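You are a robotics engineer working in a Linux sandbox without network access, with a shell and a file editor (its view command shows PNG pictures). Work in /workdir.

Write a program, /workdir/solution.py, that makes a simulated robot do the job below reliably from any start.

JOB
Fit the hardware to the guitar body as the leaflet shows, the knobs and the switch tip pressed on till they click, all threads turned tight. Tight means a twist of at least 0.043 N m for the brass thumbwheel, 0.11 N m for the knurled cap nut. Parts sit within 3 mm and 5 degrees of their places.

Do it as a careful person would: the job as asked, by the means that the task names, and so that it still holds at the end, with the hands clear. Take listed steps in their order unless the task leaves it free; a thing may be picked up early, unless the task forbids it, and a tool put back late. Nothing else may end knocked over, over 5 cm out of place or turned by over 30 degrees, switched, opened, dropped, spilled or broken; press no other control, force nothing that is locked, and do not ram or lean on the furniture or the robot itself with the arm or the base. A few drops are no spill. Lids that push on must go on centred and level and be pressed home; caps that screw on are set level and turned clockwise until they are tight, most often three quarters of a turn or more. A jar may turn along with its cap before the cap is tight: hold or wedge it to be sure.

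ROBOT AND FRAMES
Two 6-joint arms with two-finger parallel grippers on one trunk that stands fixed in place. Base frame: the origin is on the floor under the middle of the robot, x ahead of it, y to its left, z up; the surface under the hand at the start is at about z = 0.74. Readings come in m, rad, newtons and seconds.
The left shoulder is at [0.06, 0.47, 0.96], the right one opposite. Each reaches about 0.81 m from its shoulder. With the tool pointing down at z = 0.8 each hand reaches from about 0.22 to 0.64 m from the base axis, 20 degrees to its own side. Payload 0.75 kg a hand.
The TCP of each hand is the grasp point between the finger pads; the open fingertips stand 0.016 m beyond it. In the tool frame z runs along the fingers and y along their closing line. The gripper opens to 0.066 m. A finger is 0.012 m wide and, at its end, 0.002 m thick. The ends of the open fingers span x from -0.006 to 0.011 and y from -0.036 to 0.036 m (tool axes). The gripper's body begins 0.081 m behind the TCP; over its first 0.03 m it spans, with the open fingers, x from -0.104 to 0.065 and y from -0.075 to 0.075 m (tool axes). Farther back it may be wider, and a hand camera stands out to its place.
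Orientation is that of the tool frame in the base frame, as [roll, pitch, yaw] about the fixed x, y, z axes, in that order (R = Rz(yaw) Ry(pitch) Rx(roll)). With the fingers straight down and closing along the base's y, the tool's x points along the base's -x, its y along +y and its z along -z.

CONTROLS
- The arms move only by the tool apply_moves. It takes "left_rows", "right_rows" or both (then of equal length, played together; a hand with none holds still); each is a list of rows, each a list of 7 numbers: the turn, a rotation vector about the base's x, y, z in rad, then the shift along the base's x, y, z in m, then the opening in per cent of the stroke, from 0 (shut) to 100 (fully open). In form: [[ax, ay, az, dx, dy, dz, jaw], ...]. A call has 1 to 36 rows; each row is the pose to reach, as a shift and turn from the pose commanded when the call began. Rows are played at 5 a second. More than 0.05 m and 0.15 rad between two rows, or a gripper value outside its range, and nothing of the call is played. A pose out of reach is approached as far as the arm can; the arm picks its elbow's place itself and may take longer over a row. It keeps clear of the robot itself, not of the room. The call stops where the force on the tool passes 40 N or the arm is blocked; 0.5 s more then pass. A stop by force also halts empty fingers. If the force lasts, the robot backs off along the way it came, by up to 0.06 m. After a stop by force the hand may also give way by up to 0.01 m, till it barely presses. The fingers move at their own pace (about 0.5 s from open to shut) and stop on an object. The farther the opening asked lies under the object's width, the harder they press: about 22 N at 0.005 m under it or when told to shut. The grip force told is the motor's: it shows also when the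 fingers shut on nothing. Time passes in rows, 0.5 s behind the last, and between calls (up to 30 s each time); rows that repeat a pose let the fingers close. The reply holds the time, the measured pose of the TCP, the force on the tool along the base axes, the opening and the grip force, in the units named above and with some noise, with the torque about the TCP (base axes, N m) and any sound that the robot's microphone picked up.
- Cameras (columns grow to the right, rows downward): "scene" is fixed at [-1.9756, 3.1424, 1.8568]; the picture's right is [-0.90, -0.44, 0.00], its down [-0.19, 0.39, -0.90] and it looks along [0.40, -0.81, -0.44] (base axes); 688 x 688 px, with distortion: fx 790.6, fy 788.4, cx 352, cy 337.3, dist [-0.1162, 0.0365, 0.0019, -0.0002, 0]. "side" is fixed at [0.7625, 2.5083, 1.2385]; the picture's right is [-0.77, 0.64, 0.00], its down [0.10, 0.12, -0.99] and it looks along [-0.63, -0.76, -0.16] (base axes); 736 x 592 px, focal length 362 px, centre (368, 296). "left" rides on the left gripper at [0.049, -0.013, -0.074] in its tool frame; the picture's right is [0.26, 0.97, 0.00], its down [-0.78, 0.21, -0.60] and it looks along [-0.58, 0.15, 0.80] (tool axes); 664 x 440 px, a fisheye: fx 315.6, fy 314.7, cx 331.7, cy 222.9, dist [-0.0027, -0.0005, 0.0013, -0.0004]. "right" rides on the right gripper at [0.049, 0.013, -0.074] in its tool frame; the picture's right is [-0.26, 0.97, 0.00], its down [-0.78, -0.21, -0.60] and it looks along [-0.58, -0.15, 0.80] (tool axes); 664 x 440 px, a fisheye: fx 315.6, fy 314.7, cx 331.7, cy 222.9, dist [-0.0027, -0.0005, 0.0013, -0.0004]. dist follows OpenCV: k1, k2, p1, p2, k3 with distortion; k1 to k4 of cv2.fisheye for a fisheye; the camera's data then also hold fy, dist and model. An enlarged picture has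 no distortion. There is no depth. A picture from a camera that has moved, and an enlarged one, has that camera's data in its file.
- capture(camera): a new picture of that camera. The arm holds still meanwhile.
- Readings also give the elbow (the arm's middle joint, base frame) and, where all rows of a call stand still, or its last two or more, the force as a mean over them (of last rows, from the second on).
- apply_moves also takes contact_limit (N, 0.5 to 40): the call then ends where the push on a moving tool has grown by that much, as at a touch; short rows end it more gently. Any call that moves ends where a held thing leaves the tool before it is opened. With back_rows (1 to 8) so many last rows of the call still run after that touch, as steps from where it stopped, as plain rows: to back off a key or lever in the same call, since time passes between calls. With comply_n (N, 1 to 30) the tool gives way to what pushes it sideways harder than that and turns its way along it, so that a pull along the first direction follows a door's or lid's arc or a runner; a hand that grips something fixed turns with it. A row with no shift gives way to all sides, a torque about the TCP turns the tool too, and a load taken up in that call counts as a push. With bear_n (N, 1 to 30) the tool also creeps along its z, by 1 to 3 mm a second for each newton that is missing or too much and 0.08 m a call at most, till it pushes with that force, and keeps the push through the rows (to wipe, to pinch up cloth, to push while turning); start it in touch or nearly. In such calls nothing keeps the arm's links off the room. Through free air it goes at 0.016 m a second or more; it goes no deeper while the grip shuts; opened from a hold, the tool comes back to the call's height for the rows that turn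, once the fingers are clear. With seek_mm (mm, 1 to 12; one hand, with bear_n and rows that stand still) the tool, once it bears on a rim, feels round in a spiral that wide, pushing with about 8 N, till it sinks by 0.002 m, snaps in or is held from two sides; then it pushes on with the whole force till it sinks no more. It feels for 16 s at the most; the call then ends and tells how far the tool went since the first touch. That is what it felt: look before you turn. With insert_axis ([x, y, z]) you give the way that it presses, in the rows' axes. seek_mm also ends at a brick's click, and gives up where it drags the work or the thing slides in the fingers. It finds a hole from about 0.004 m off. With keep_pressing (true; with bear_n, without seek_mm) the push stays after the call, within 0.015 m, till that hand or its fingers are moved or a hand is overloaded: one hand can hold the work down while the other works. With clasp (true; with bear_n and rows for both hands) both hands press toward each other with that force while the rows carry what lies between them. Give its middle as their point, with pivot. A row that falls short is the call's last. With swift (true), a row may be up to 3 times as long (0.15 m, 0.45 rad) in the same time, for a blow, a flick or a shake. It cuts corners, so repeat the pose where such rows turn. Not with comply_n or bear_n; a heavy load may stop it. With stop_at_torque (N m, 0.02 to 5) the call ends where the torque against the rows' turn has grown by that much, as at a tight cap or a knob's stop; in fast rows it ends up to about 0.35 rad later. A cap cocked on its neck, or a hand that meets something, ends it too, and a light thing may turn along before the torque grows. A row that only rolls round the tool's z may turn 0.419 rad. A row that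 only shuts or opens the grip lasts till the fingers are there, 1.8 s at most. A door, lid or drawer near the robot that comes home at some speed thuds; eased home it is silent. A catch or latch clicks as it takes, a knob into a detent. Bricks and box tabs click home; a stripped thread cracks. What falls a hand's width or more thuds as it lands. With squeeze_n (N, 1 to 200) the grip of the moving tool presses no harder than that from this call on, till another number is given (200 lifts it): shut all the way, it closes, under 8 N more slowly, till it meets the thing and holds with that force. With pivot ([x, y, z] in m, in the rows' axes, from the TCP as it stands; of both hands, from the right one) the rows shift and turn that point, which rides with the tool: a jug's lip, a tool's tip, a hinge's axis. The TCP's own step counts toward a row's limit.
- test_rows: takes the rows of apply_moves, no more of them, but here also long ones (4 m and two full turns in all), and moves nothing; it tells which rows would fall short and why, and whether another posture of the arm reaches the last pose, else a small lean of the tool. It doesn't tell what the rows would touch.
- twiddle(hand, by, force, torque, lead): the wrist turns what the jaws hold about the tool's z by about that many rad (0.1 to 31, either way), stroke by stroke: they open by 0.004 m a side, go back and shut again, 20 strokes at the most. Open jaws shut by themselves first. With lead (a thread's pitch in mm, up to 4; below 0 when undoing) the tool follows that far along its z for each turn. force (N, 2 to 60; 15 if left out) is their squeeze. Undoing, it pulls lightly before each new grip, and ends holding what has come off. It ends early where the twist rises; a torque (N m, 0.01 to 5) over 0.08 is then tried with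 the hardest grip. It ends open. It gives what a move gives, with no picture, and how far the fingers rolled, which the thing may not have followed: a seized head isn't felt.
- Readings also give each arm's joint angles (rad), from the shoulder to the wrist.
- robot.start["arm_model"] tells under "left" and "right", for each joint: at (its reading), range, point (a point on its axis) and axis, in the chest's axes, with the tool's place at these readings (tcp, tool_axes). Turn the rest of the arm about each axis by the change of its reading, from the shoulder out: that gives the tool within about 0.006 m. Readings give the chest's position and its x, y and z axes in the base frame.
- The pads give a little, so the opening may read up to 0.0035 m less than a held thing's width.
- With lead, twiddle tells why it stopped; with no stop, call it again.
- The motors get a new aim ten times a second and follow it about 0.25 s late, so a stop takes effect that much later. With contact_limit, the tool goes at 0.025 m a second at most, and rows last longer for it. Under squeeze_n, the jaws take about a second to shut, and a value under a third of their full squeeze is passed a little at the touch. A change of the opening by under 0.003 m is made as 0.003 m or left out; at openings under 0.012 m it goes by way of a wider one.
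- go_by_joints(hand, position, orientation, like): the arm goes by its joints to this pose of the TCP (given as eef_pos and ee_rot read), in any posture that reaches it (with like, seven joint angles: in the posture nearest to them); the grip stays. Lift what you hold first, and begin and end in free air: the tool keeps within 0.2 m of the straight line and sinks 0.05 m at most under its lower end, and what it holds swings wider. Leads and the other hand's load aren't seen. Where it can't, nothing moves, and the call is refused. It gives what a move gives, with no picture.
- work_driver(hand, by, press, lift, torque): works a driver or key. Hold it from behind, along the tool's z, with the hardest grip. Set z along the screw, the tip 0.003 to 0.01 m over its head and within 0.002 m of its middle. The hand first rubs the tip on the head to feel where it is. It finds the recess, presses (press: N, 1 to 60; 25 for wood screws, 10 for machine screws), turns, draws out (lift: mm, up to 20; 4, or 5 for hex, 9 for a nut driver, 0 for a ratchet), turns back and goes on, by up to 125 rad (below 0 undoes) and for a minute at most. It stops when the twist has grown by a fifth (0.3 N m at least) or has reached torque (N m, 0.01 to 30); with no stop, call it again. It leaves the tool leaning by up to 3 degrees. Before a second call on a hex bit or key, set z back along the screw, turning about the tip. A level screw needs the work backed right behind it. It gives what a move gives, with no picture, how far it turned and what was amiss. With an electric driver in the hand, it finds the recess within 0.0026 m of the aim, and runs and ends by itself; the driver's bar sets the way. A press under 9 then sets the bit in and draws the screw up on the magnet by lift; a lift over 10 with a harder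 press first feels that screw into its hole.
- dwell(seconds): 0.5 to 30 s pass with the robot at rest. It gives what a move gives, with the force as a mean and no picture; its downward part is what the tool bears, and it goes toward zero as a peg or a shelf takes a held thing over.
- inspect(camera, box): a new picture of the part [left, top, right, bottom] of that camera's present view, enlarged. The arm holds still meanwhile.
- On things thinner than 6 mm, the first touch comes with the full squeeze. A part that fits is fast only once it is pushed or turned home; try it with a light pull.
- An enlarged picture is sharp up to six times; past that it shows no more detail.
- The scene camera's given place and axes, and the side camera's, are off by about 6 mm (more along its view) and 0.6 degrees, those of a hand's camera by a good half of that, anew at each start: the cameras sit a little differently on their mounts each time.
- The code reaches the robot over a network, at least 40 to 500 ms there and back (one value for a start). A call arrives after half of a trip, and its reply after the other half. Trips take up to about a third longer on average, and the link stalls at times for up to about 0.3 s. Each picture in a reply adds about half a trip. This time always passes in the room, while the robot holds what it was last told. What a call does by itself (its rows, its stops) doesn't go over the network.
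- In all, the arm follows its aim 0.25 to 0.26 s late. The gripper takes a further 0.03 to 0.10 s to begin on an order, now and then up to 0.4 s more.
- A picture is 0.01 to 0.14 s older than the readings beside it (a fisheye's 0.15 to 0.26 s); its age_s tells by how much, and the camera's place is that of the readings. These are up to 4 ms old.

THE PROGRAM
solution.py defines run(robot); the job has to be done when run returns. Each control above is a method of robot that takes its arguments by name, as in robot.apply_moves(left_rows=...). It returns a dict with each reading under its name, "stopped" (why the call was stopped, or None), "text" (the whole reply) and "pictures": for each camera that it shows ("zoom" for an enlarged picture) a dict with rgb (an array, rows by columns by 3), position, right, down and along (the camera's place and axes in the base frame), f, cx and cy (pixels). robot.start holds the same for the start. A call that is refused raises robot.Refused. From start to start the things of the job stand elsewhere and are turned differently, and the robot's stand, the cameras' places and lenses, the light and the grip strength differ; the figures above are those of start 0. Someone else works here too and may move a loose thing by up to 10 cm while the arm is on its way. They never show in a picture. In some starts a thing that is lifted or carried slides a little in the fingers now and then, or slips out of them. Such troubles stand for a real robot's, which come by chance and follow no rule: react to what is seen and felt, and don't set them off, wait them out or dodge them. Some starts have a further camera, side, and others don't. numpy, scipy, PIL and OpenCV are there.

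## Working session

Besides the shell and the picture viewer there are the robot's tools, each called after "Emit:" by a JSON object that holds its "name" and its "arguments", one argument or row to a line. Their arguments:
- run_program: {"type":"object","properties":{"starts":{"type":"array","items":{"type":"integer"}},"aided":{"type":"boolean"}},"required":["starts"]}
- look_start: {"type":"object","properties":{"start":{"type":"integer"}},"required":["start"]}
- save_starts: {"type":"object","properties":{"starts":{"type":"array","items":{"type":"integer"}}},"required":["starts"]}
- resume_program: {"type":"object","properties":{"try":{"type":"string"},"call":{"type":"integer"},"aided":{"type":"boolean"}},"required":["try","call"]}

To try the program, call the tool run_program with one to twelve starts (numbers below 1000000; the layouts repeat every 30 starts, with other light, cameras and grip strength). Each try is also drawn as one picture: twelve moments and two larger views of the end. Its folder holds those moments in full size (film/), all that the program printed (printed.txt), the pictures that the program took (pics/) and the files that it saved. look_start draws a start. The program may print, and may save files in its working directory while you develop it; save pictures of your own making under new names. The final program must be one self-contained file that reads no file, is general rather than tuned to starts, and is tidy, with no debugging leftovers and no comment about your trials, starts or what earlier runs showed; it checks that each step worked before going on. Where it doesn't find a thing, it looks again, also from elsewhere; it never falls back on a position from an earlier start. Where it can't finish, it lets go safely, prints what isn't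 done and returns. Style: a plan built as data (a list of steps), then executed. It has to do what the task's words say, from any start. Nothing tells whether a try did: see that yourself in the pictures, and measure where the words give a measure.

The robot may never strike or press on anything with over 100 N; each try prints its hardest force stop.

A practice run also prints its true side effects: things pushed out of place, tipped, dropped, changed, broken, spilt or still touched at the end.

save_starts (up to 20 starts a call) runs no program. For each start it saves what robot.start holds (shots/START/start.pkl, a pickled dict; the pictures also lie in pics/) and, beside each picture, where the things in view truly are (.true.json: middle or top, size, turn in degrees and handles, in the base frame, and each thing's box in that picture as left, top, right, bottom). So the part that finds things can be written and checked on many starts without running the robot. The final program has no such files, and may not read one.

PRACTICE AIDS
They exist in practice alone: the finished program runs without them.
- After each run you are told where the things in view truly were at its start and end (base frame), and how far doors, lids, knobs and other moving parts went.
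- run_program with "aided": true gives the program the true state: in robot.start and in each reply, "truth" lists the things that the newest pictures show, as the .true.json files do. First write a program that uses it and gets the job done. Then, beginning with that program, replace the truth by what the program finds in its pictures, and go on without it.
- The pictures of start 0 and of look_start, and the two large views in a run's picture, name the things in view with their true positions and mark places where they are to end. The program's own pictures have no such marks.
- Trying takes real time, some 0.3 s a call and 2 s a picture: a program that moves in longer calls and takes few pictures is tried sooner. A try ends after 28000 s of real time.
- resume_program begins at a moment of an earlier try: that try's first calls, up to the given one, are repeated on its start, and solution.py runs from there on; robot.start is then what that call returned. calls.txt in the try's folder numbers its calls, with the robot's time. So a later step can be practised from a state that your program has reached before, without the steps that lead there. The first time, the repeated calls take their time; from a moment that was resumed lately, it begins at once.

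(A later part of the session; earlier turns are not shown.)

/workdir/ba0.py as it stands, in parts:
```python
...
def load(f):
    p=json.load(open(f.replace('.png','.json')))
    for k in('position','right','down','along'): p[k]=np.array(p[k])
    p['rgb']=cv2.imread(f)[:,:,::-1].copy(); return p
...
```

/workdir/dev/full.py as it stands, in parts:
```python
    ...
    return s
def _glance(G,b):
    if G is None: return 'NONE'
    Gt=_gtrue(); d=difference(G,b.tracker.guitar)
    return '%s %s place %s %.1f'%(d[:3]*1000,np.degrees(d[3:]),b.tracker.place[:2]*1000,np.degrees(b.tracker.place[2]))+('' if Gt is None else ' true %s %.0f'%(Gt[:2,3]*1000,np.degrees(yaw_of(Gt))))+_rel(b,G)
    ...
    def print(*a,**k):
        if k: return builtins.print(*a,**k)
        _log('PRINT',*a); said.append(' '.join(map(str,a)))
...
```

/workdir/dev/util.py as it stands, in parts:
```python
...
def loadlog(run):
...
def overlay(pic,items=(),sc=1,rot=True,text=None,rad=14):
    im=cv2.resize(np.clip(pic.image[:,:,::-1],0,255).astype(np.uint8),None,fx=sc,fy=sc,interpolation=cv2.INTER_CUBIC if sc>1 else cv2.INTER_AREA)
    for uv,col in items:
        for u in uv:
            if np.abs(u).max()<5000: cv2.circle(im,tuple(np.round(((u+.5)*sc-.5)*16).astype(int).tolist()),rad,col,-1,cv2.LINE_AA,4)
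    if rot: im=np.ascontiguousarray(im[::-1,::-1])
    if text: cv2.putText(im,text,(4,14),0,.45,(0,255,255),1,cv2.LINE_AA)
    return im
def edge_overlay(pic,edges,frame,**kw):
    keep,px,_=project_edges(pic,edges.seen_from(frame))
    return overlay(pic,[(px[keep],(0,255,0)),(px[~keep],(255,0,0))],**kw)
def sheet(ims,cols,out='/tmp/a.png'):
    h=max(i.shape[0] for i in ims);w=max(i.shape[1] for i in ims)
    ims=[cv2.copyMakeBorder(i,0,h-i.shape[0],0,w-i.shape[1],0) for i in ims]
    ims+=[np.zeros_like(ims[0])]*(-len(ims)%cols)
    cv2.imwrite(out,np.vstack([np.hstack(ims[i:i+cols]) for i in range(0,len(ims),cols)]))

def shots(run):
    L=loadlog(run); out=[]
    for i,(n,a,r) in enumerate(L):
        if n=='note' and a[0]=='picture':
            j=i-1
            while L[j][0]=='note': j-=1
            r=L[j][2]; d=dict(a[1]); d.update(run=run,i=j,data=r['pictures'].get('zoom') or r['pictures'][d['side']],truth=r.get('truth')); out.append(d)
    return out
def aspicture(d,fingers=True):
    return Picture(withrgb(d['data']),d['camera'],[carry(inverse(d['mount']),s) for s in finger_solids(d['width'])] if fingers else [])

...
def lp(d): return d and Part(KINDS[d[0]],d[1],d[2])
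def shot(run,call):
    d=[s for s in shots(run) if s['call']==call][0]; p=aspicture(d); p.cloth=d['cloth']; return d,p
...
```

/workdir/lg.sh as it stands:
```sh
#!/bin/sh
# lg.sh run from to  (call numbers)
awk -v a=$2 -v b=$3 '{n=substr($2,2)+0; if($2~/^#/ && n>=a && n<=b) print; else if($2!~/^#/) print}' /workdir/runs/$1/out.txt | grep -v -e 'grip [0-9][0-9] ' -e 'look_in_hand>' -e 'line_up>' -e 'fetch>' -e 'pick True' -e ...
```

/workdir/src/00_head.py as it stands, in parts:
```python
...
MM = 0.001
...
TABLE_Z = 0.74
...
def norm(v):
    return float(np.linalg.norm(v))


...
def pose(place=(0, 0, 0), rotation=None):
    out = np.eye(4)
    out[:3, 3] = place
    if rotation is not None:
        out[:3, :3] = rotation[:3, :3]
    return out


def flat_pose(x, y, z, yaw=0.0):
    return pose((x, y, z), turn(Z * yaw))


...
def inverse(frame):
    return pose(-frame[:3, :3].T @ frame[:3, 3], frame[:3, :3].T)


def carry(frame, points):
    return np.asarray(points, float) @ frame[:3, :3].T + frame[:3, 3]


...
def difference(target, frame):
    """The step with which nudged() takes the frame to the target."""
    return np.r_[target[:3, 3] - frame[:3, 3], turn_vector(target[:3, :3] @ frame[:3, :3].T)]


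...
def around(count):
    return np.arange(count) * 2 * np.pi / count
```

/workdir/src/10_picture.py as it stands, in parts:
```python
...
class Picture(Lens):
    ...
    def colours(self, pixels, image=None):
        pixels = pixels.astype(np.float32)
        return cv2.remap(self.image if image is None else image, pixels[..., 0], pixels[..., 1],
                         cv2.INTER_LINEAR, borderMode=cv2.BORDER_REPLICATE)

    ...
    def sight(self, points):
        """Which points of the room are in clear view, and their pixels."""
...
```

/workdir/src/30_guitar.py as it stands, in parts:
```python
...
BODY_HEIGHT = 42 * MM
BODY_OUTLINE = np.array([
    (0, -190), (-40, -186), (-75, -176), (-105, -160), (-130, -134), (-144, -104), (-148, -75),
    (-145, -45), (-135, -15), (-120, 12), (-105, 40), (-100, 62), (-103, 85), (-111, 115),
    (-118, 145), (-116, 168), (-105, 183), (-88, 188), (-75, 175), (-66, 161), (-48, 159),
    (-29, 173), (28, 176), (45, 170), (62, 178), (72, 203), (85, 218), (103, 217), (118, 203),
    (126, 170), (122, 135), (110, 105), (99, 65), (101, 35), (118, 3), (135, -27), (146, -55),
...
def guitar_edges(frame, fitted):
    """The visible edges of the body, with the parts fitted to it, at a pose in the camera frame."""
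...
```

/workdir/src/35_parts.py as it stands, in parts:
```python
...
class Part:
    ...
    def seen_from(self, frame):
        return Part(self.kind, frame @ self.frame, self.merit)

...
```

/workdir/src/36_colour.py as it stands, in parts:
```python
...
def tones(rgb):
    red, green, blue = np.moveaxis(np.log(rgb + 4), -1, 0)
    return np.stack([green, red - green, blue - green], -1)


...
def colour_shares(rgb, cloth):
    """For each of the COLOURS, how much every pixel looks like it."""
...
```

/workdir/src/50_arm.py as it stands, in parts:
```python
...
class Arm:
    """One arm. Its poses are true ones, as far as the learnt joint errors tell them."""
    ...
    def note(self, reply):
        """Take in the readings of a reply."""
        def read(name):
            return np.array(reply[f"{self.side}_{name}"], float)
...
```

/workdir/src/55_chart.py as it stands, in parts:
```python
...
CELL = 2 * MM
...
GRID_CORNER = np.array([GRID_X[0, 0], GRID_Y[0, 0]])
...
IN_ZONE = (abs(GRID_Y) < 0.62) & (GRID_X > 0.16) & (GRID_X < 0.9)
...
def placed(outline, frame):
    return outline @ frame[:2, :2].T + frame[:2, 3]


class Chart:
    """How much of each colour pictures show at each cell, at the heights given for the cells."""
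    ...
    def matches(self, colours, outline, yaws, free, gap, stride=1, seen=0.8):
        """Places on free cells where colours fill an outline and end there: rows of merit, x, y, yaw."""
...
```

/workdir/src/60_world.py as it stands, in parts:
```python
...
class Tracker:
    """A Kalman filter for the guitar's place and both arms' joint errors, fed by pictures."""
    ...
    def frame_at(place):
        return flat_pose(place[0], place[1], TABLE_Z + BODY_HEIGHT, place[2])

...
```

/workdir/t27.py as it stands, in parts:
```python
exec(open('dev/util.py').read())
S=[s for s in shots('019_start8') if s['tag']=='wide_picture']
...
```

View /tmp/a.png

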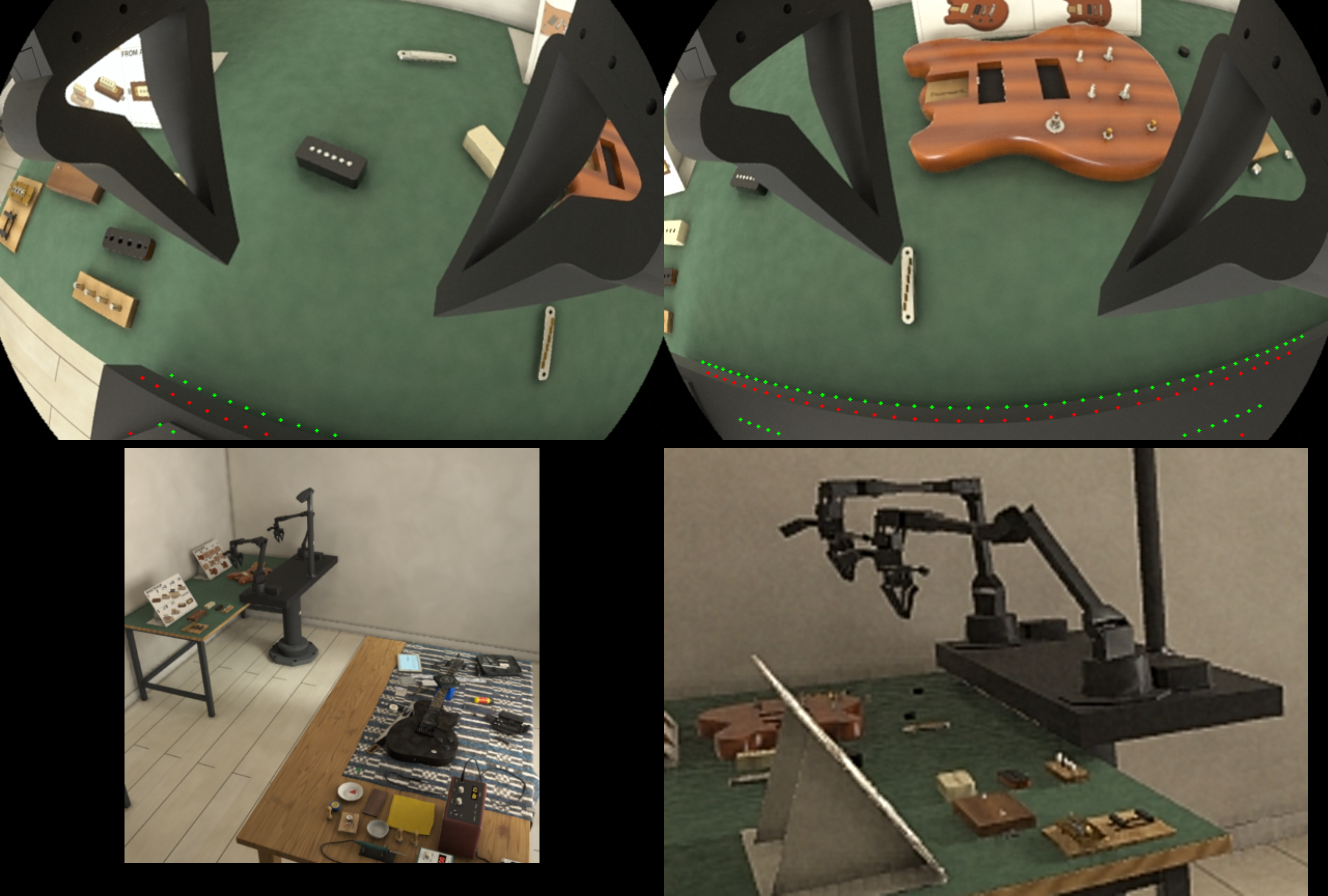

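```bash
cd /workdir; grep -n -e 'STEP' -e PRINT runs/019_start2/out.txt | cut -c1-150; ./lg.sh 019_start2 0 9999 220 | grep -A60 'STEP 6' | grep -v -e '^File' -e '^s=after' -e TypeError -e logerr | head -70
```

```text
1:   0.0 #0  ==== STEP 0 look over the table
15:  79.4 #60  PRINT done: look over the table
16:  79.4 #60  ==== STEP 1 bring the guitar body within reach
45: 162.4 #104  PRINT done: bring the guitar body within reach
46: 162.4 #104  ==== STEP 2 thumbwheel onto the near post
110: 282.6 #165  PRINT done: thumbwheel onto the near post
111: 282.6 #165  ==== STEP 3 thumbwheel onto the far post
217: 454.4 #275  PRINT done: thumbwheel onto the far post
218: 454.4 #275  ==== STEP 4 bridge onto the posts
256: 488.4 #305  PRINT done: bridge onto the posts
257: 488.4 #305  ==== STEP 5 tailpiece onto the studs
316: 569.6 #362  PRINT done: tailpiece onto the studs
317: 569.6 #362  ==== STEP 6 cap nut onto the near stud
323: 608.4 #377  PRINT cap nut onto the near stud: the right hand can't follow a way
333: 655.8 #400  PRINT cap nut onto the near stud: the right hand can't follow a way
343: 701.4 #423  PRINT cap nut onto the near stud: the right hand can't follow a way
353: 746.6 #446  PRINT cap nut onto the near stud: the right hand can't follow a way
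354: 749.9 #448  PRINT NOT done: cap nut onto the near stud
355: 749.9 #448  PRINT NOT done: cap nut onto the far stud
356: 749.9 #448  PRINT NOT done: cream pickup into the neck cavity
357: 749.9 #448  PRINT NOT done: black pickup into the bridge cavity
358: 749.9 #448  PRINT NOT done: knob onto the first shaft
359: 749.9 #448  PRINT NOT done: knob onto the second shaft
360: 749.9 #448  PRINT NOT done: switch tip onto the lever
#362 ==== STEP 6 cap nut onto the near stud
#362 examine> cap nut [ 440. -412. 746.4] tilt 0 head 0 m0.65 lean 0 twist 30 off 0
#375 examine cap nut [ 438.4 -409.9 748.3] tilt 86 head -174 m0.94 | err [-0.6 -1.9 -0.7] ttilt 88 tyaw -86.0
#375 restage> 
#375 pick> right cap nut lean 43 twist 180 off 0
#377 PRINT cap nut onto the near stud: the right hand can't follow a way
#377 recover> 
#381 study_guitar> 
#384 glance_at_guitar [-0.1 1. 1.1] [0.2 0.1 0.1] place [393.9 -18.7] 326.6 true [394.2 -17.1] -33
#387 glance_at_guitar [0.7 0.8 0.7] [ 0.1 -0.1 0.1] place [394.4 -18.4] 326.7 true [394.2 -17.1] -33
#387 examine> cap nut [ 438.4 -409.9 748.3] tilt 86 head -174 m0.94 None
#398 examine cap nut [ 437.7 -409.6 748.2] tilt 86 head -174 m0.96 | err [-1.3 -1.6 -0.8] ttilt 88 tyaw -86.0
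#398 restage> 
#398 pick> right cap nut lean 43 twist 180 off 0
#400 PRINT cap nut onto the near stud: the right hand can't follow a way
#400 recover> 
#404 study_guitar> 
#407 glance_at_guitar [-0.5 0.3 0.8] [ 0.1 0.1 -0. ] place [394.2 -18.3] 326.7 true [394.2 -17.1] -33
#410 glance_at_guitar [0.7 0.5 0.9] [ 0.1 -0.1 0. ] place [394.5 -18.2] 326.8 true [394.2 -17.1] -33
#410 examine> cap nut [ 437.7 -409.6 748.2] tilt 86 head -174 m0.96 None
#421 examine cap nut [ 437.5 -409.7 748. ] tilt 85 head -174 m0.94 | err [-1.5 -1.7 -1. ] ttilt 88 tyaw -86.0
#421 restage> 
#421 pick> right cap nut lean 43 twist 180 off 0
#423 PRINT cap nut onto the near stud: the right hand can't follow a way
#423 recover> 
#427 study_guitar> 
#430 glance_at_guitar [-0.3 0.4 0.9] [ 0.1 0.1 -0. ] place [394.3 -18.2] 326.8 true [394.2 -17.1] -33
#433 glance_at_guitar [0.2 0.3 0.7] [ 0.1 -0. 0. ] place [394.5 -18.2] 326.8 true [394.2 -17.1] -33
#433 examine> cap nut [ 437.5 -409.7 748. ] tilt 85 head -174 m0.94 None
#444 examine cap nut [ 437.5 -409.7 748.1] tilt 85 head -174 m0.96 | err [-1.5 -1.7 -0.9] ttilt 88 tyaw -86.0
#444 restage> 
#444 pick> right cap nut lean 43 twist 180 off 0
#446 PRINT cap nut onto the near stud: the right hand can't follow a way
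#448 PRINT NOT done: cap nut onto the near stud
#448 PRINT NOT done: cap nut onto the far stud
#448 PRINT NOT done: cream pickup into the neck cavity
#448 PRINT NOT done: black pickup into the bridge cavity
#448 PRINT NOT done: knob onto the first shaft
#448 PRINT NOT done: knob onto the second shaft
#448 PRINT NOT done: switch tip onto the lever
```

```bash
cd /workdir; ./lg.sh 019_start7 0 9999 220 | grep -A70 'STEP 8' | grep -v -e '^File' -e '^s=after' -e TypeError -e logerr | head -70; cat runs/019_start21/out.txt | head -30
```

```text
#486 ==== STEP 8 cream pickup into the neck cavity
#486 examine> cream pickup [467.3 449.8 754.1] tilt 1 head -3 m1.17 lean 8 twist 0 off 0
#491 examine cream pickup [467.5 450. 753. ] tilt 0 head -3 m1.38 | err [4.5 3. 0. ] ttilt 0 tyaw -93.0
#491 pick> left cream pickup lean 8 twist 0 off 0
#492 move miss [ 1.5 0.2 -0.8] z 791.5 F [-1.9 -1.5 1.5]
#493 move miss [ 0. 0.7 -1.7] z 772.8 F [-2.3 0. 1. ]
#494 move miss [ 0. 0.7 -0.6] z 771.7 F [-2.7 -0.7 0.9]
#495 grip 0 -> F [ 0.3 0.2 -0.5]
#496 move miss [ 1.4 -0.3 1.3] z 810.4 F [-0.2 1.1 -4.2]
#497 look_in_hand [ 5.6 -0. 29.8] rot [0.2 8.1 0. ] m1.36
#497 insert> 
#498 move miss [-0.7 -0.4 2. ] z 890.0 F [ 0.4 -0.2 -3.3]
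#500 move miss [0.7 0. 2.1] z 828.2 F [ 1.6 -1.2 -0.3]
#501 look_in_hand [ 5.8 -0. 29.8] rot [0.2 8.2 0. ] m1.16
#502 glance_at_guitar [-0. -1. 0.3] [0. 0. 0.1] place [394.4 -35.1] 315.0 true [388.3 -37.7] -45 held in G [-2.1 84.8 28. ] tilt 0.3 yaw -0.1 true [ 0.7 85.2 27. ] ttilt 0 tyaw -90
#503 move miss [ 1.5 -1.6 3.2] z 813.0 F [-4.9 5.3 1.3]
#504 move miss [ 0.1 -0.9 4.1] z 812.0 F [ 5.7 -6.2 -2.6]
#505 move miss [ 0.6 -0.9 2. ] z 814.1 F [-0.6 0. -4. ]
#506 move miss [-0.5 0.4 0.8] z 815.4 F [ 4.5 -5.4 -3.4]
#507 move miss [0.7 0.3 0.9] z 815.2 F [ 0.5 -0.5 -1.9]
#508 move miss [ 1.1 -0. 0.7] z 815.4 F [ 0.4 -0.7 -2.9]
#509 move miss [ 0.7 -0.1 -0.7] z 807.8 F [-3.8 3.4 0.3]
#509 depth_in 4.8
#510 move miss [-0.1 0.5 -1.1] z 801.2 F [ 0.4 -0.2 -0.5]
#510 depth_in 11.4
#511 grip 0 -> F [-0.2 -0.7 -1.2]
 File "solution.py", line 2255, in new
 s=after(r,*a,**k)

#516 look_at_seat off [ 0.7 -0.3 0.5] tilt 0.1 m1.14 | true off [ 3.5 -0.2] foot -14 tilt 0
#516 PRINT done: cream pickup into the neck cavity
#516 ==== STEP 9 black pickup into the bridge cavity
#516 examine> black pickup [560. 208. 752.5] tilt 0 head 108 m0.78 lean 8 twist 180 off 0
#520 examine black pickup [556.4 211.5 752.3] tilt 1 head 107 m0.96 | err [ 5.4 2.5 -0.7] ttilt 0 tyaw -163.0
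#520 pick> left black pickup lean 8 twist 180 off 0
#521 move miss [0.7 2.3 2.3] z 787.7 F [ 6.8 -2.8 -2.6]
#522 move miss [0.8 0.8 2.6] z 767.8 F [-3.1 0.9 1.3]
#523 move miss [0.4 0.5 2.7] z 767.8 F [ 2.8 -0.9 -1.9]
#524 move miss [0.5 0.3 2.2] z 768.2 F [ 2.9 -1.4 -2.1]
#525 move miss [0.3 0.3 1.3] z 769.2 F [ 3.2 -1.8 -1.4]
#526 move miss [-0.6 0.7 -1.6] z 772.1 F [ 5.4 -3. -1.6]
#527 grip 0 -> F [-0.3 -0.1 0.1]
#528 move miss [ 1.4 -1.1 2.7] z 809.6 F [ 0.7 -0.5 -5. ]
#529 look_in_hand [ 7.4 -0.1 30.2] rot [0.4 7.5 0. ] m0.91
#529 insert> 
#530 move miss [ 0.6 -1.1 0.4] z 891.3 F [-0.1 -0.9 -3.5]
#532 move miss [ 1.9 0.5 -0.1] z 831.0 F [-1.2 0.9 0. ]
#533 look_in_hand [ 7.6 -0.2 30.2] rot [0.6 7.6 0. ] m0.82
#534 observe failed
#534 observe failed
#534 glance_at_guitar NONE
#534 PRINT black pickup into the bridge cavity: the guitar body is not where it was
#534 recover> 
#535 move miss [ 0.7 -0.5 12. ] z 879.6 F [-1. 2.9 -1.9]
#535 put_down> 
#537 move miss [ 1.9 -0.5 0.8] z 785.3 F [ 0.5 0.2 -0.5]
#538 move miss [-1. -0.2 -2.1] z 772.2 F [-3.2 0.7 4.4]
#539 grip 0 -> F [0.2 0. 0.6]
#542 study_guitar> 
#546 glance_at_guitar [-0.7 -0.1 -0.4] [ 0. 0.2 -0. ] place [393.8 -36.2] 315.1 true [388.3 -37.7] -45
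#549 glance_at_guitar [0.9 0.1 0.8] [ 0. -0.1 0.1] place [394. -35.9] 315.1 true [388.3 -37.7] -45
#549 examine> black pickup [431.1 400.2 753.8] tilt 1 head 169 m0.82 lean 8 twist 180 off 0
#552 examine black pickup [431.8 400.1 751.6] tilt 1 head 170 m0.87 | err [ 4.8 3.1 -1.4] ttilt 0 tyaw -101.0
#552 pick> left black pickup lean 8 twist 180 off 0
#553 move miss [1.1 0.7 0.9] z 788.4 F [-1.1 -0.1 2. ]
#554 move miss [ 0.4 -0. 0.7] z 769.0 F [ 1.1 -0.4 0.7]
#555 grip 0 -> F [-0.3 0.1 -1.2]
#556 move miss [-0.3 0.2 -0.4] z 809.2 F [ 1. -0.4 -3. ]
#557 look_in_hand [ 5.6 0. 27.3] rot [0.5 7.8 0. ] m0.73
   0.0 #0  ==== STEP 0 look over the table
   6.7 #6  search_guitar> 
  10.9 #9    observe failed
  10.9 #9    observe failed
  29.4 #12    observe failed
  29.4 #12    observe failed
  41.9 #15    observe failed
  41.9 #15    observe failed
  41.9 #15  PRINT look over the table: the guitar body can't be found
  41.9 #15  recover> 
  58.8 #19    study_guitar> 
  61.8 #22      observe failed
  61.8 #22      observe failed
  61.8 #22      glance_at_guitar NONE
  61.8 #22      search_guitar> 
  69.2 #25        observe failed
  69.2 #25        observe failed
  87.1 #28        observe failed
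  87.1 #28        observe failed
 102.1 #31        observe failed
 102.1 #31        observe failed
 102.1 #31  PRINT look over the table: the guitar body can't be found
 102.1 #31  recover> 
 119.8 #35    study_guitar> 
 122.9 #38      observe failed
 122.9 #38      observe failed
 122.9 #38      glance_at_guitar NONE
 122.9 #38      search_guitar> 
 131.1 #41        observe failed
 131.1 #41        observe failed
```

```bash
cd /workdir; sed -i 's/^def _glance(G,b):/def _glance(G,b,*x):/' dev/full.py; cat > t28.py <<'EOF'
exec(open('dev/util.py').read())
ims=[]
S=[s for s in shots('019_start21')]
for s in S[:6]:
    print(s['call'],s['tag'],s['side'],s['tool'][:3,3],s['cloth'], s['mount'][:3,3])
for s in S[2:5]:
    p=aspicture(s); p.cloth=s['cloth']
    rows = Chart([p], TABLE_Z + 0.8 * BODY_HEIGHT).matches(["body", "flank"], BODY_OUTLINE, around(72), IN_ZONE, 4 * MM, 4, 0.55)
    print(rows[:3], [ (t['centre'],t['yaw']) for t in s['truth'] if t['name']=='guitar body'])
    G=Tracker.frame_at(rows[0,1:]); f=inverse(p.camera)@G
    ims.append(edge_overlay(p,guitar_edges(f,[]),f))
d,p=shot('019_start7',534)
G=Tracker.frame_at(d['place']); f=inverse(p.camera)@G
p.blockers.append(carry(inverse(p.camera),lp(d['held']).seen_from(d['tool']).envelope))
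ims.append(edge_overlay(p,guitar_edges(f,[lp(x) for x in d['fitted']]),f,rad=24))
sheet(ims,2)
EOF
python3 t28.py
```

```text
3  left [0.27  0.38  0.981] None [ 0.048 -0.012 -0.074]
6  right [ 0.271 -0.379  0.981] None [ 0.049  0.014 -0.075]
9 wide_picture right [ 0.32  -0.059  0.999] [ 4.469 -0.244 -0.197] [ 0.051  0.014 -0.074]
12 wide_picture right [ 0.26 -0.15  1.  ] [ 4.469 -0.244 -0.197] [ 0.051  0.014 -0.074]
15 wide_picture right [ 0.421 -0.201  0.999] [ 4.469 -0.244 -0.197] [ 0.051  0.014 -0.074]
22 glance_at_guitar right [ 0.517 -0.141  0.957] [ 4.469 -0.244 -0.197] [ 0.051  0.014 -0.074]
[[ 0.515  0.656 -0.196  1.658]
 [ 0.507  0.664 -0.196  1.658]
 [ 0.493  0.664 -0.188  1.745]] [([0.618, -0.064, 0.773], -90.0)]
[[ 0.55   0.648 -0.204  4.887]
 [ 0.546  0.64  -0.212  4.887]
 [ 0.541  0.64  -0.204  4.887]] [([0.618, -0.064, 0.773], -90.0)]
[[ 0.566  0.656 -0.132  5.236]
 [ 0.557  0.664 -0.132  5.236]
 [ 0.541  0.664 -0.124  5.236]] [([0.618, -0.064, 0.773], -90.0)]
```

View /tmp/a.png

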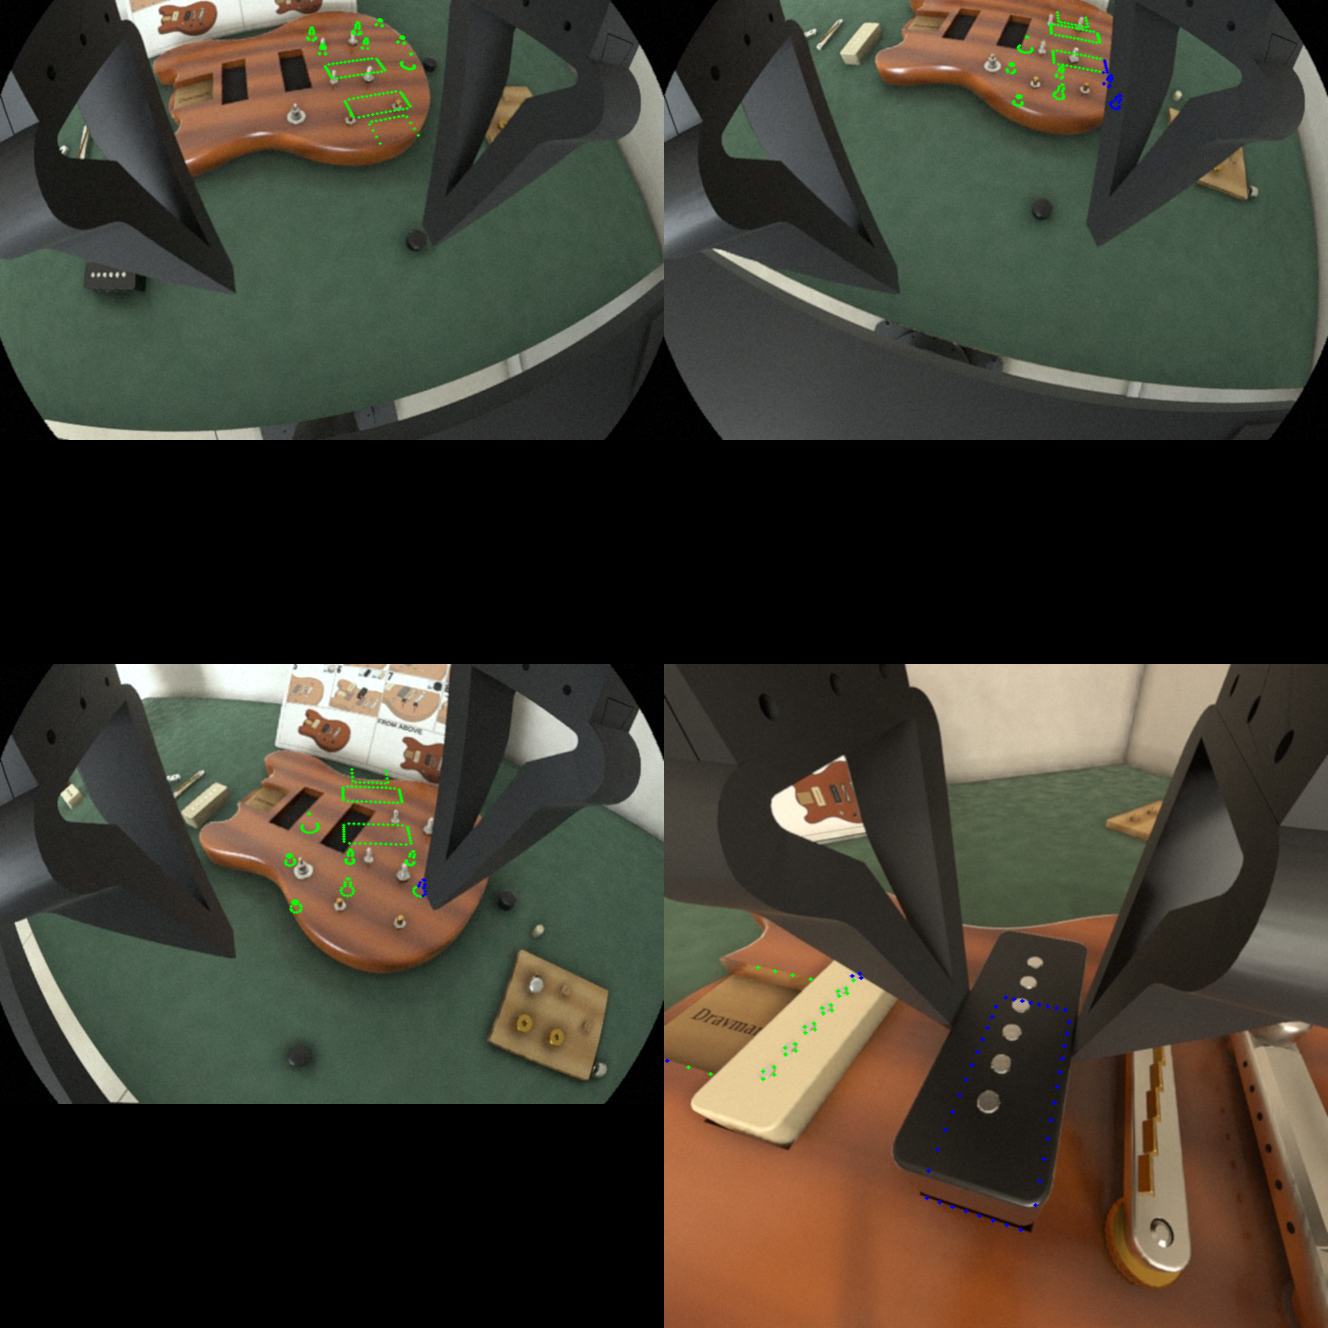

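```bash
cd /workdir; cat > t29.py <<'EOF'
exec(open('dev/util.py').read())
ims=[]
PAL={"cloth":(0,90,0),"cream":(180,255,255),"chrome":(255,255,255),"black":(0,0,0),"gold":(0,220,255),"board":(90,160,200),"body":(0,0,255),"flank":(255,0,255)}
for run in ('019_start21','018_start1','019_start0','019_start7'):
    s=[s for s in shots(run) if s['tag']=='wide_picture'][0]
    p=aspicture(s); p.cloth=s['cloth']
    sh=colour_shares(cv2.GaussianBlur(p.image,(0,0),.7),p.cloth)
    im=sum(v[...,None]*np.float32(PAL[k]) for k,v in sh.items())
    ims+=[overlay(p)[:260],np.uint8(im[::-1,::-1])[:260]]
    G=[t for t in s['truth'] if t['name']=='guitar body'][0]; F=flat_pose(G['centre'][0],G['centre'][1],.782,np.radians(G['yaw']+90))@pose((0,-.018,0))
    seen,px=p.sight(carry(F,np.array([(-70,-150,0),(-70,-20,0),(-70,60,0),(-70,130,0),(80,-130,0),(80,0,0),(80,130,0)])*MM))
    print(run,p.cloth); print(tones(p.colours(px[None],cv2.GaussianBlur(p.image,(0,0),2))[0])-p.cloth)
sheet(ims,2)
EOF
python3 t29.py
```

```text
019_start21 [ 4.469 -0.244 -0.197]
[[-0.074  0.654 -0.097]
 [ 0.105  0.595 -0.024]
 [ 0.08   0.667 -0.124]
 [ 0.247  0.63  -0.103]
 [ 0.112  0.657 -0.133]
 [ 0.107  0.617 -0.065]
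 [-0.095  0.724 -0.256]]
018_start1 [ 4.672 -0.234 -0.204]
[[ 0.037  0.655 -0.155]
 [-0.002  0.616 -0.057]
 [-0.045  0.607 -0.029]
 [ 0.016  0.19   0.229]
 [-0.025  0.625 -0.073]
 [-0.024  0.608 -0.051]
 [-0.04   0.585 -0.067]]
019_start0 [ 4.771 -0.142 -0.304]
[[ 0.078  0.624 -0.147]
 [ 0.031  0.601 -0.059]
 [ 0.026  0.594 -0.048]
 [ 0.054  0.551 -0.021]
 [-0.021  0.589 -0.053]
 [-0.007  0.601 -0.094]
 [ 0.199  0.599 -0.133]]
019_start7 [ 4.669 -0.21  -0.265]
[[-0.075  0.653 -0.118]
 [-0.056  0.643 -0.08 ]
 [-0.078  0.653 -0.099]
 [-0.031  0.634 -0.076]
 [ 0.064  0.61  -0.099]
 [-0.04   0.668 -0.209]
 [ 0.057  0.656 -0.176]]
```

View /tmp/a.png

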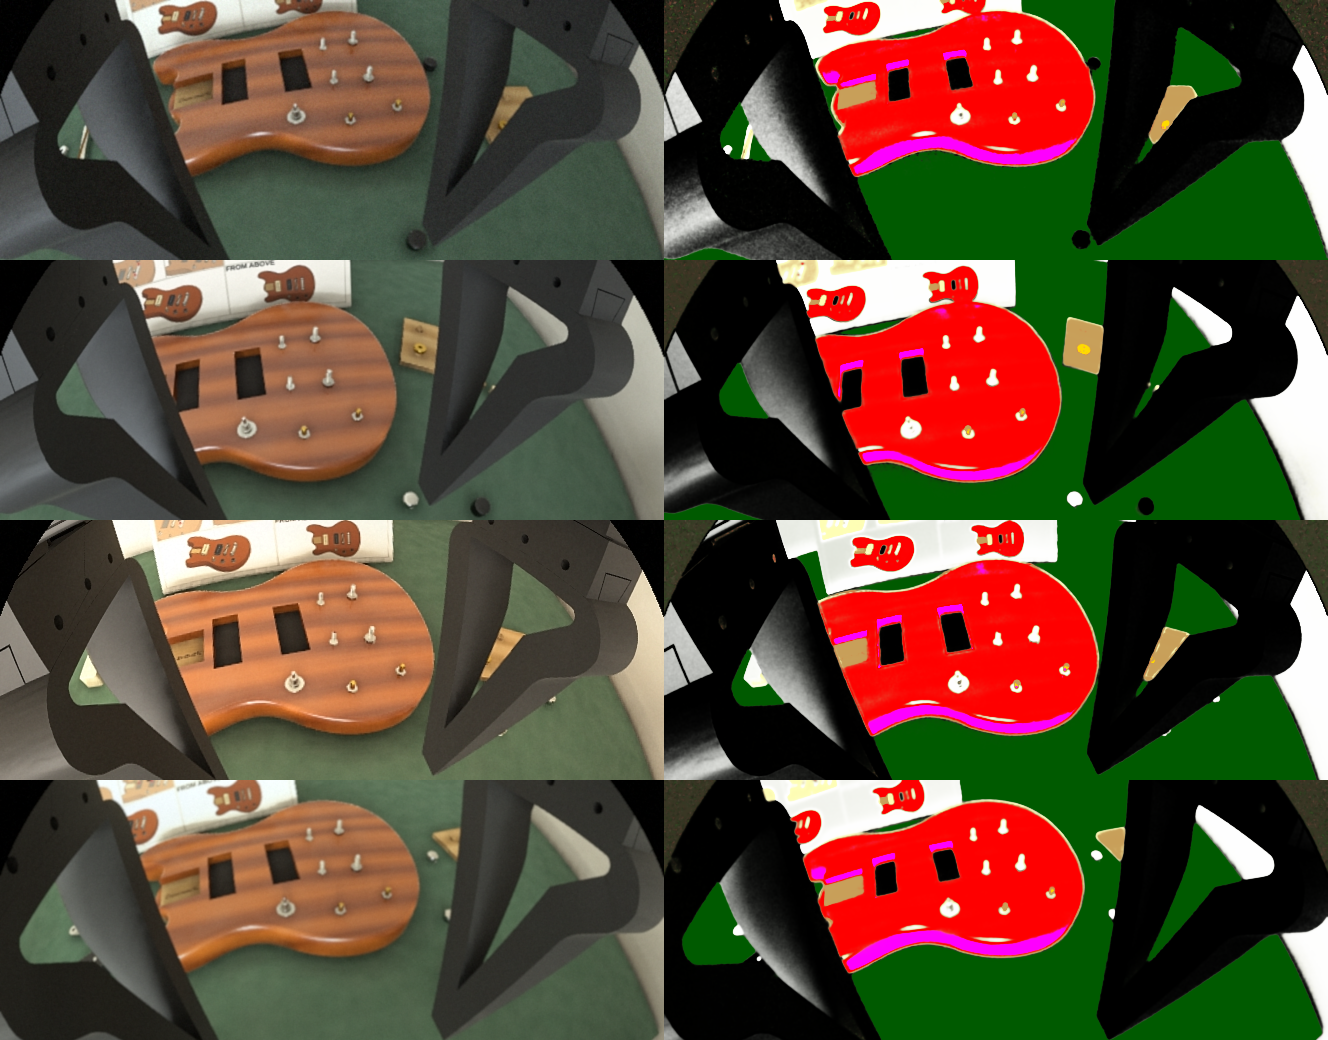

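```bash
cd /workdir; cat > t30.py <<'EOF'
exec(open('dev/util.py').read())
ims=[]
for run,k in (('019_start21',0),('019_start21',1),('019_start21',2),('018_start1',0),('019_start0',0),('019_start7',0)):
    s=[s for s in shots(run) if s['tag']=='wide_picture'][k]
    p=aspicture(s); p.cloth=s['cloth']
    c=Chart([p], TABLE_Z + 0.8 * BODY_HEIGHT)
    rows=c.matches(["body", "flank"], BODY_OUTLINE, around(72), IN_ZONE, 4 * MM, 4, 0.55)
    G=[t for t in s['truth'] if t['name']=='guitar body'][0]; F=flat_pose(G['centre'][0],G['centre'][1],.782,np.radians(G['yaw']+90))@pose((0,-.018,0))
    im=np.uint8(np.dstack([c.seen*80,c.seen*80,255*(c.shares['body']+c.shares['flank'])]))
    for fr,col in ((F,(0,255,0)),(Tracker.frame_at(rows[0,1:]),(255,255,0))):
        pts=(placed(BODY_OUTLINE,fr)-GRID_CORNER)/CELL; cv2.polylines(im,[np.int32(pts[:,::-1])],True,col)
    ims.append(np.ascontiguousarray(im[::-1,::-1][:300,170:600]))
    print(run,rows[0],F[:2,3],rows[np.linalg.norm(rows[:,1:3]-F[:2,3],axis=1)<.05][:1])
sheet(ims,3)
EOF
python3 t30.py
```

```text
019_start21 [ 0.515  0.656 -0.196  1.658] [ 0.618 -0.082] [[ 0.34   0.64  -0.124  2.182]]
019_start21 [ 0.55   0.648 -0.204  4.887] [ 0.618 -0.082] [[ 0.475  0.624 -0.076  2.793]]
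019_start21 [ 0.566  0.656 -0.132  5.236] [ 0.618 -0.082] [[ 0.538  0.624 -0.116  2.443]]
018_start1 [ 0.58   0.616 -0.06   0.087] [ 0.568 -0.032] [[ 0.567  0.616 -0.044  0.   ]]
019_start0 [ 0.561  0.616 -0.092  0.   ] [ 0.568 -0.082] [[ 0.561  0.616 -0.092  0.   ]]
019_start7 [ 0.57   0.64  -0.156  1.833] [ 0.618 -0.082] [[ 0.555  0.64  -0.116  1.134]]
```

View /tmp/a.png

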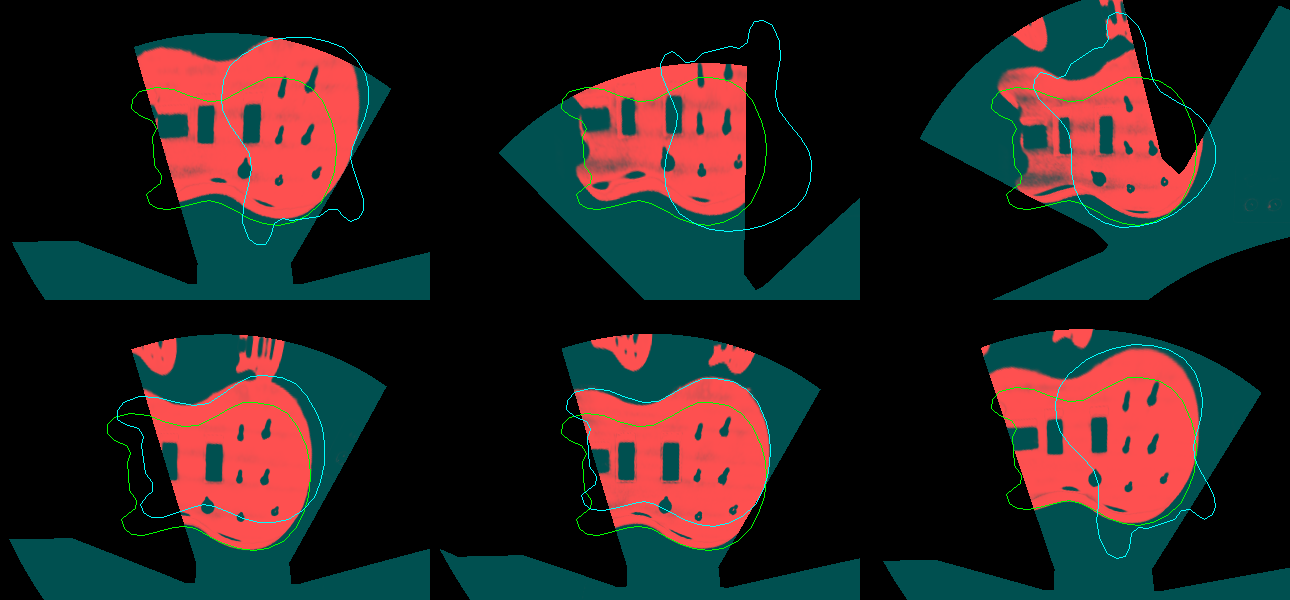

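```bash
cd /workdir; cat > t31.py <<'EOF'
exec(open('dev/util.py').read())
np.set_printoptions(precision=0)
for f in sorted(glob.glob('runs/01[89]*/state2.pkl')):
    s=pickle.load(open(f,'rb'))
    print(f[5:17],s['arms']['right']['errors']*1000,s['arms']['left']['errors']*1000)
np.set_printoptions(precision=1)
for run in sorted(os.path.basename(f) for f in glob.glob('runs/01[89]*')):
    try: st=pickle.load(open(f'runs/{run}/state2.pkl','rb'))
    except: continue
    L=loadlog(run); s=[s for s in shots(run) if s['tag']=='wide_picture'][0]
    S=st['start']
    for p in S['pictures'].values(): p['rgb']=np.zeros((440,664,3))
    class R: start=S
    a=Arm(R,'right'); a.note(L[s['i']][2]); t0=a.tool; a.errors=st['arms']['right']['errors']; d=difference(a.tool,t0)
    print(run,d[:3]*1000,np.degrees(d[3:]))
EOF
python3 t31.py
```

```text
018_start1/s [-13.   5. -13.  27.  29. -24.   1.  -1.  -3.] [ 12.   8. -12. -22.  -1. -11.  -0.   0.  -1.]
019_start0/s [-12.   4.  -8.  37.  20. -19.   1.  -1.  -2.] [  4.   7. -12.  -8.   3. -13.  -0.   1.  -1.]
019_start2/s [  3.   6.  -8. -24.  24. 122.   1.   1.  -2.] [  5.   7. -10.  -7.  -1. -83.  -1.   0.  -1.]
019_start26/ [-34.   4. -17. 112.  11. -46.   1.  -4.  -1.] [-3.  6. -9. 11. -9. 15.  0.  3. -0.]
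019_start29/ [ -2.   6.  -9. -21.  16.  -5.   1.   1.  -2.] [ 17.   8. -14. -32. -29. -15.  -1.  -1.  -2.]
019_start3/s [ 16.   6.   0. -97.  17.  -9.  -1.   3.  -0.] [ 11.   7.  -9.  -8. -19. -33.   1.  -2.  -1.]
019_start4/s [  1.   6.  -4. -64.   1. -70.  -1.  -1.  -2.] [ -1.   5. -21.  70. -51.  22.   0.   1.  -2.]
019_start5/s [ -4.   6.  -8.  -6.  27. -24.   1.   1.  -2.] [ 15.   9. -12. -33.  -8. -36.  -1.  -1.  -2.]
019_start7/s [-12.   6. -13.  45.  -1.  10.   3.  -0.  -1.] [ 17.   8. -15. -56. -12.   8.  -2.   0.  -1.]
019_start8/s [-11.   4. -11.  49.   3.  33.   1.  -1.  -1.] [  6.   8. -10. -38.  17. -41.  -1.   1.  -1.]Traceback (most recent call last):
  File "/workdir/t31.py", line 14, in <module>
    a=Arm(R,'right'); a.note(L[s['i']][2]); t0=a.tool; a.errors=st['arms']['right']['errors']; d=difference(a.tool,t0)
                      ~~~~~~^^^^^^^^^^^^^^
  File "/workdir/src/50_arm.py", line 45, in note
    self.reading = pose(read("eef_pos"), Rotation.from_euler("xyz", read("ee_rot")).as_matrix())
                        ~~~~^^^^^^^^^^^
  File "/workdir/src/50_arm.py", line 43, in read
    return np.array(reply[f"{self.side}_{name}"], float)
                    ~~~~~^^^^^^^^^^^^^^^^^^^^^^^
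KeyError: 'right_eef_pos'
```

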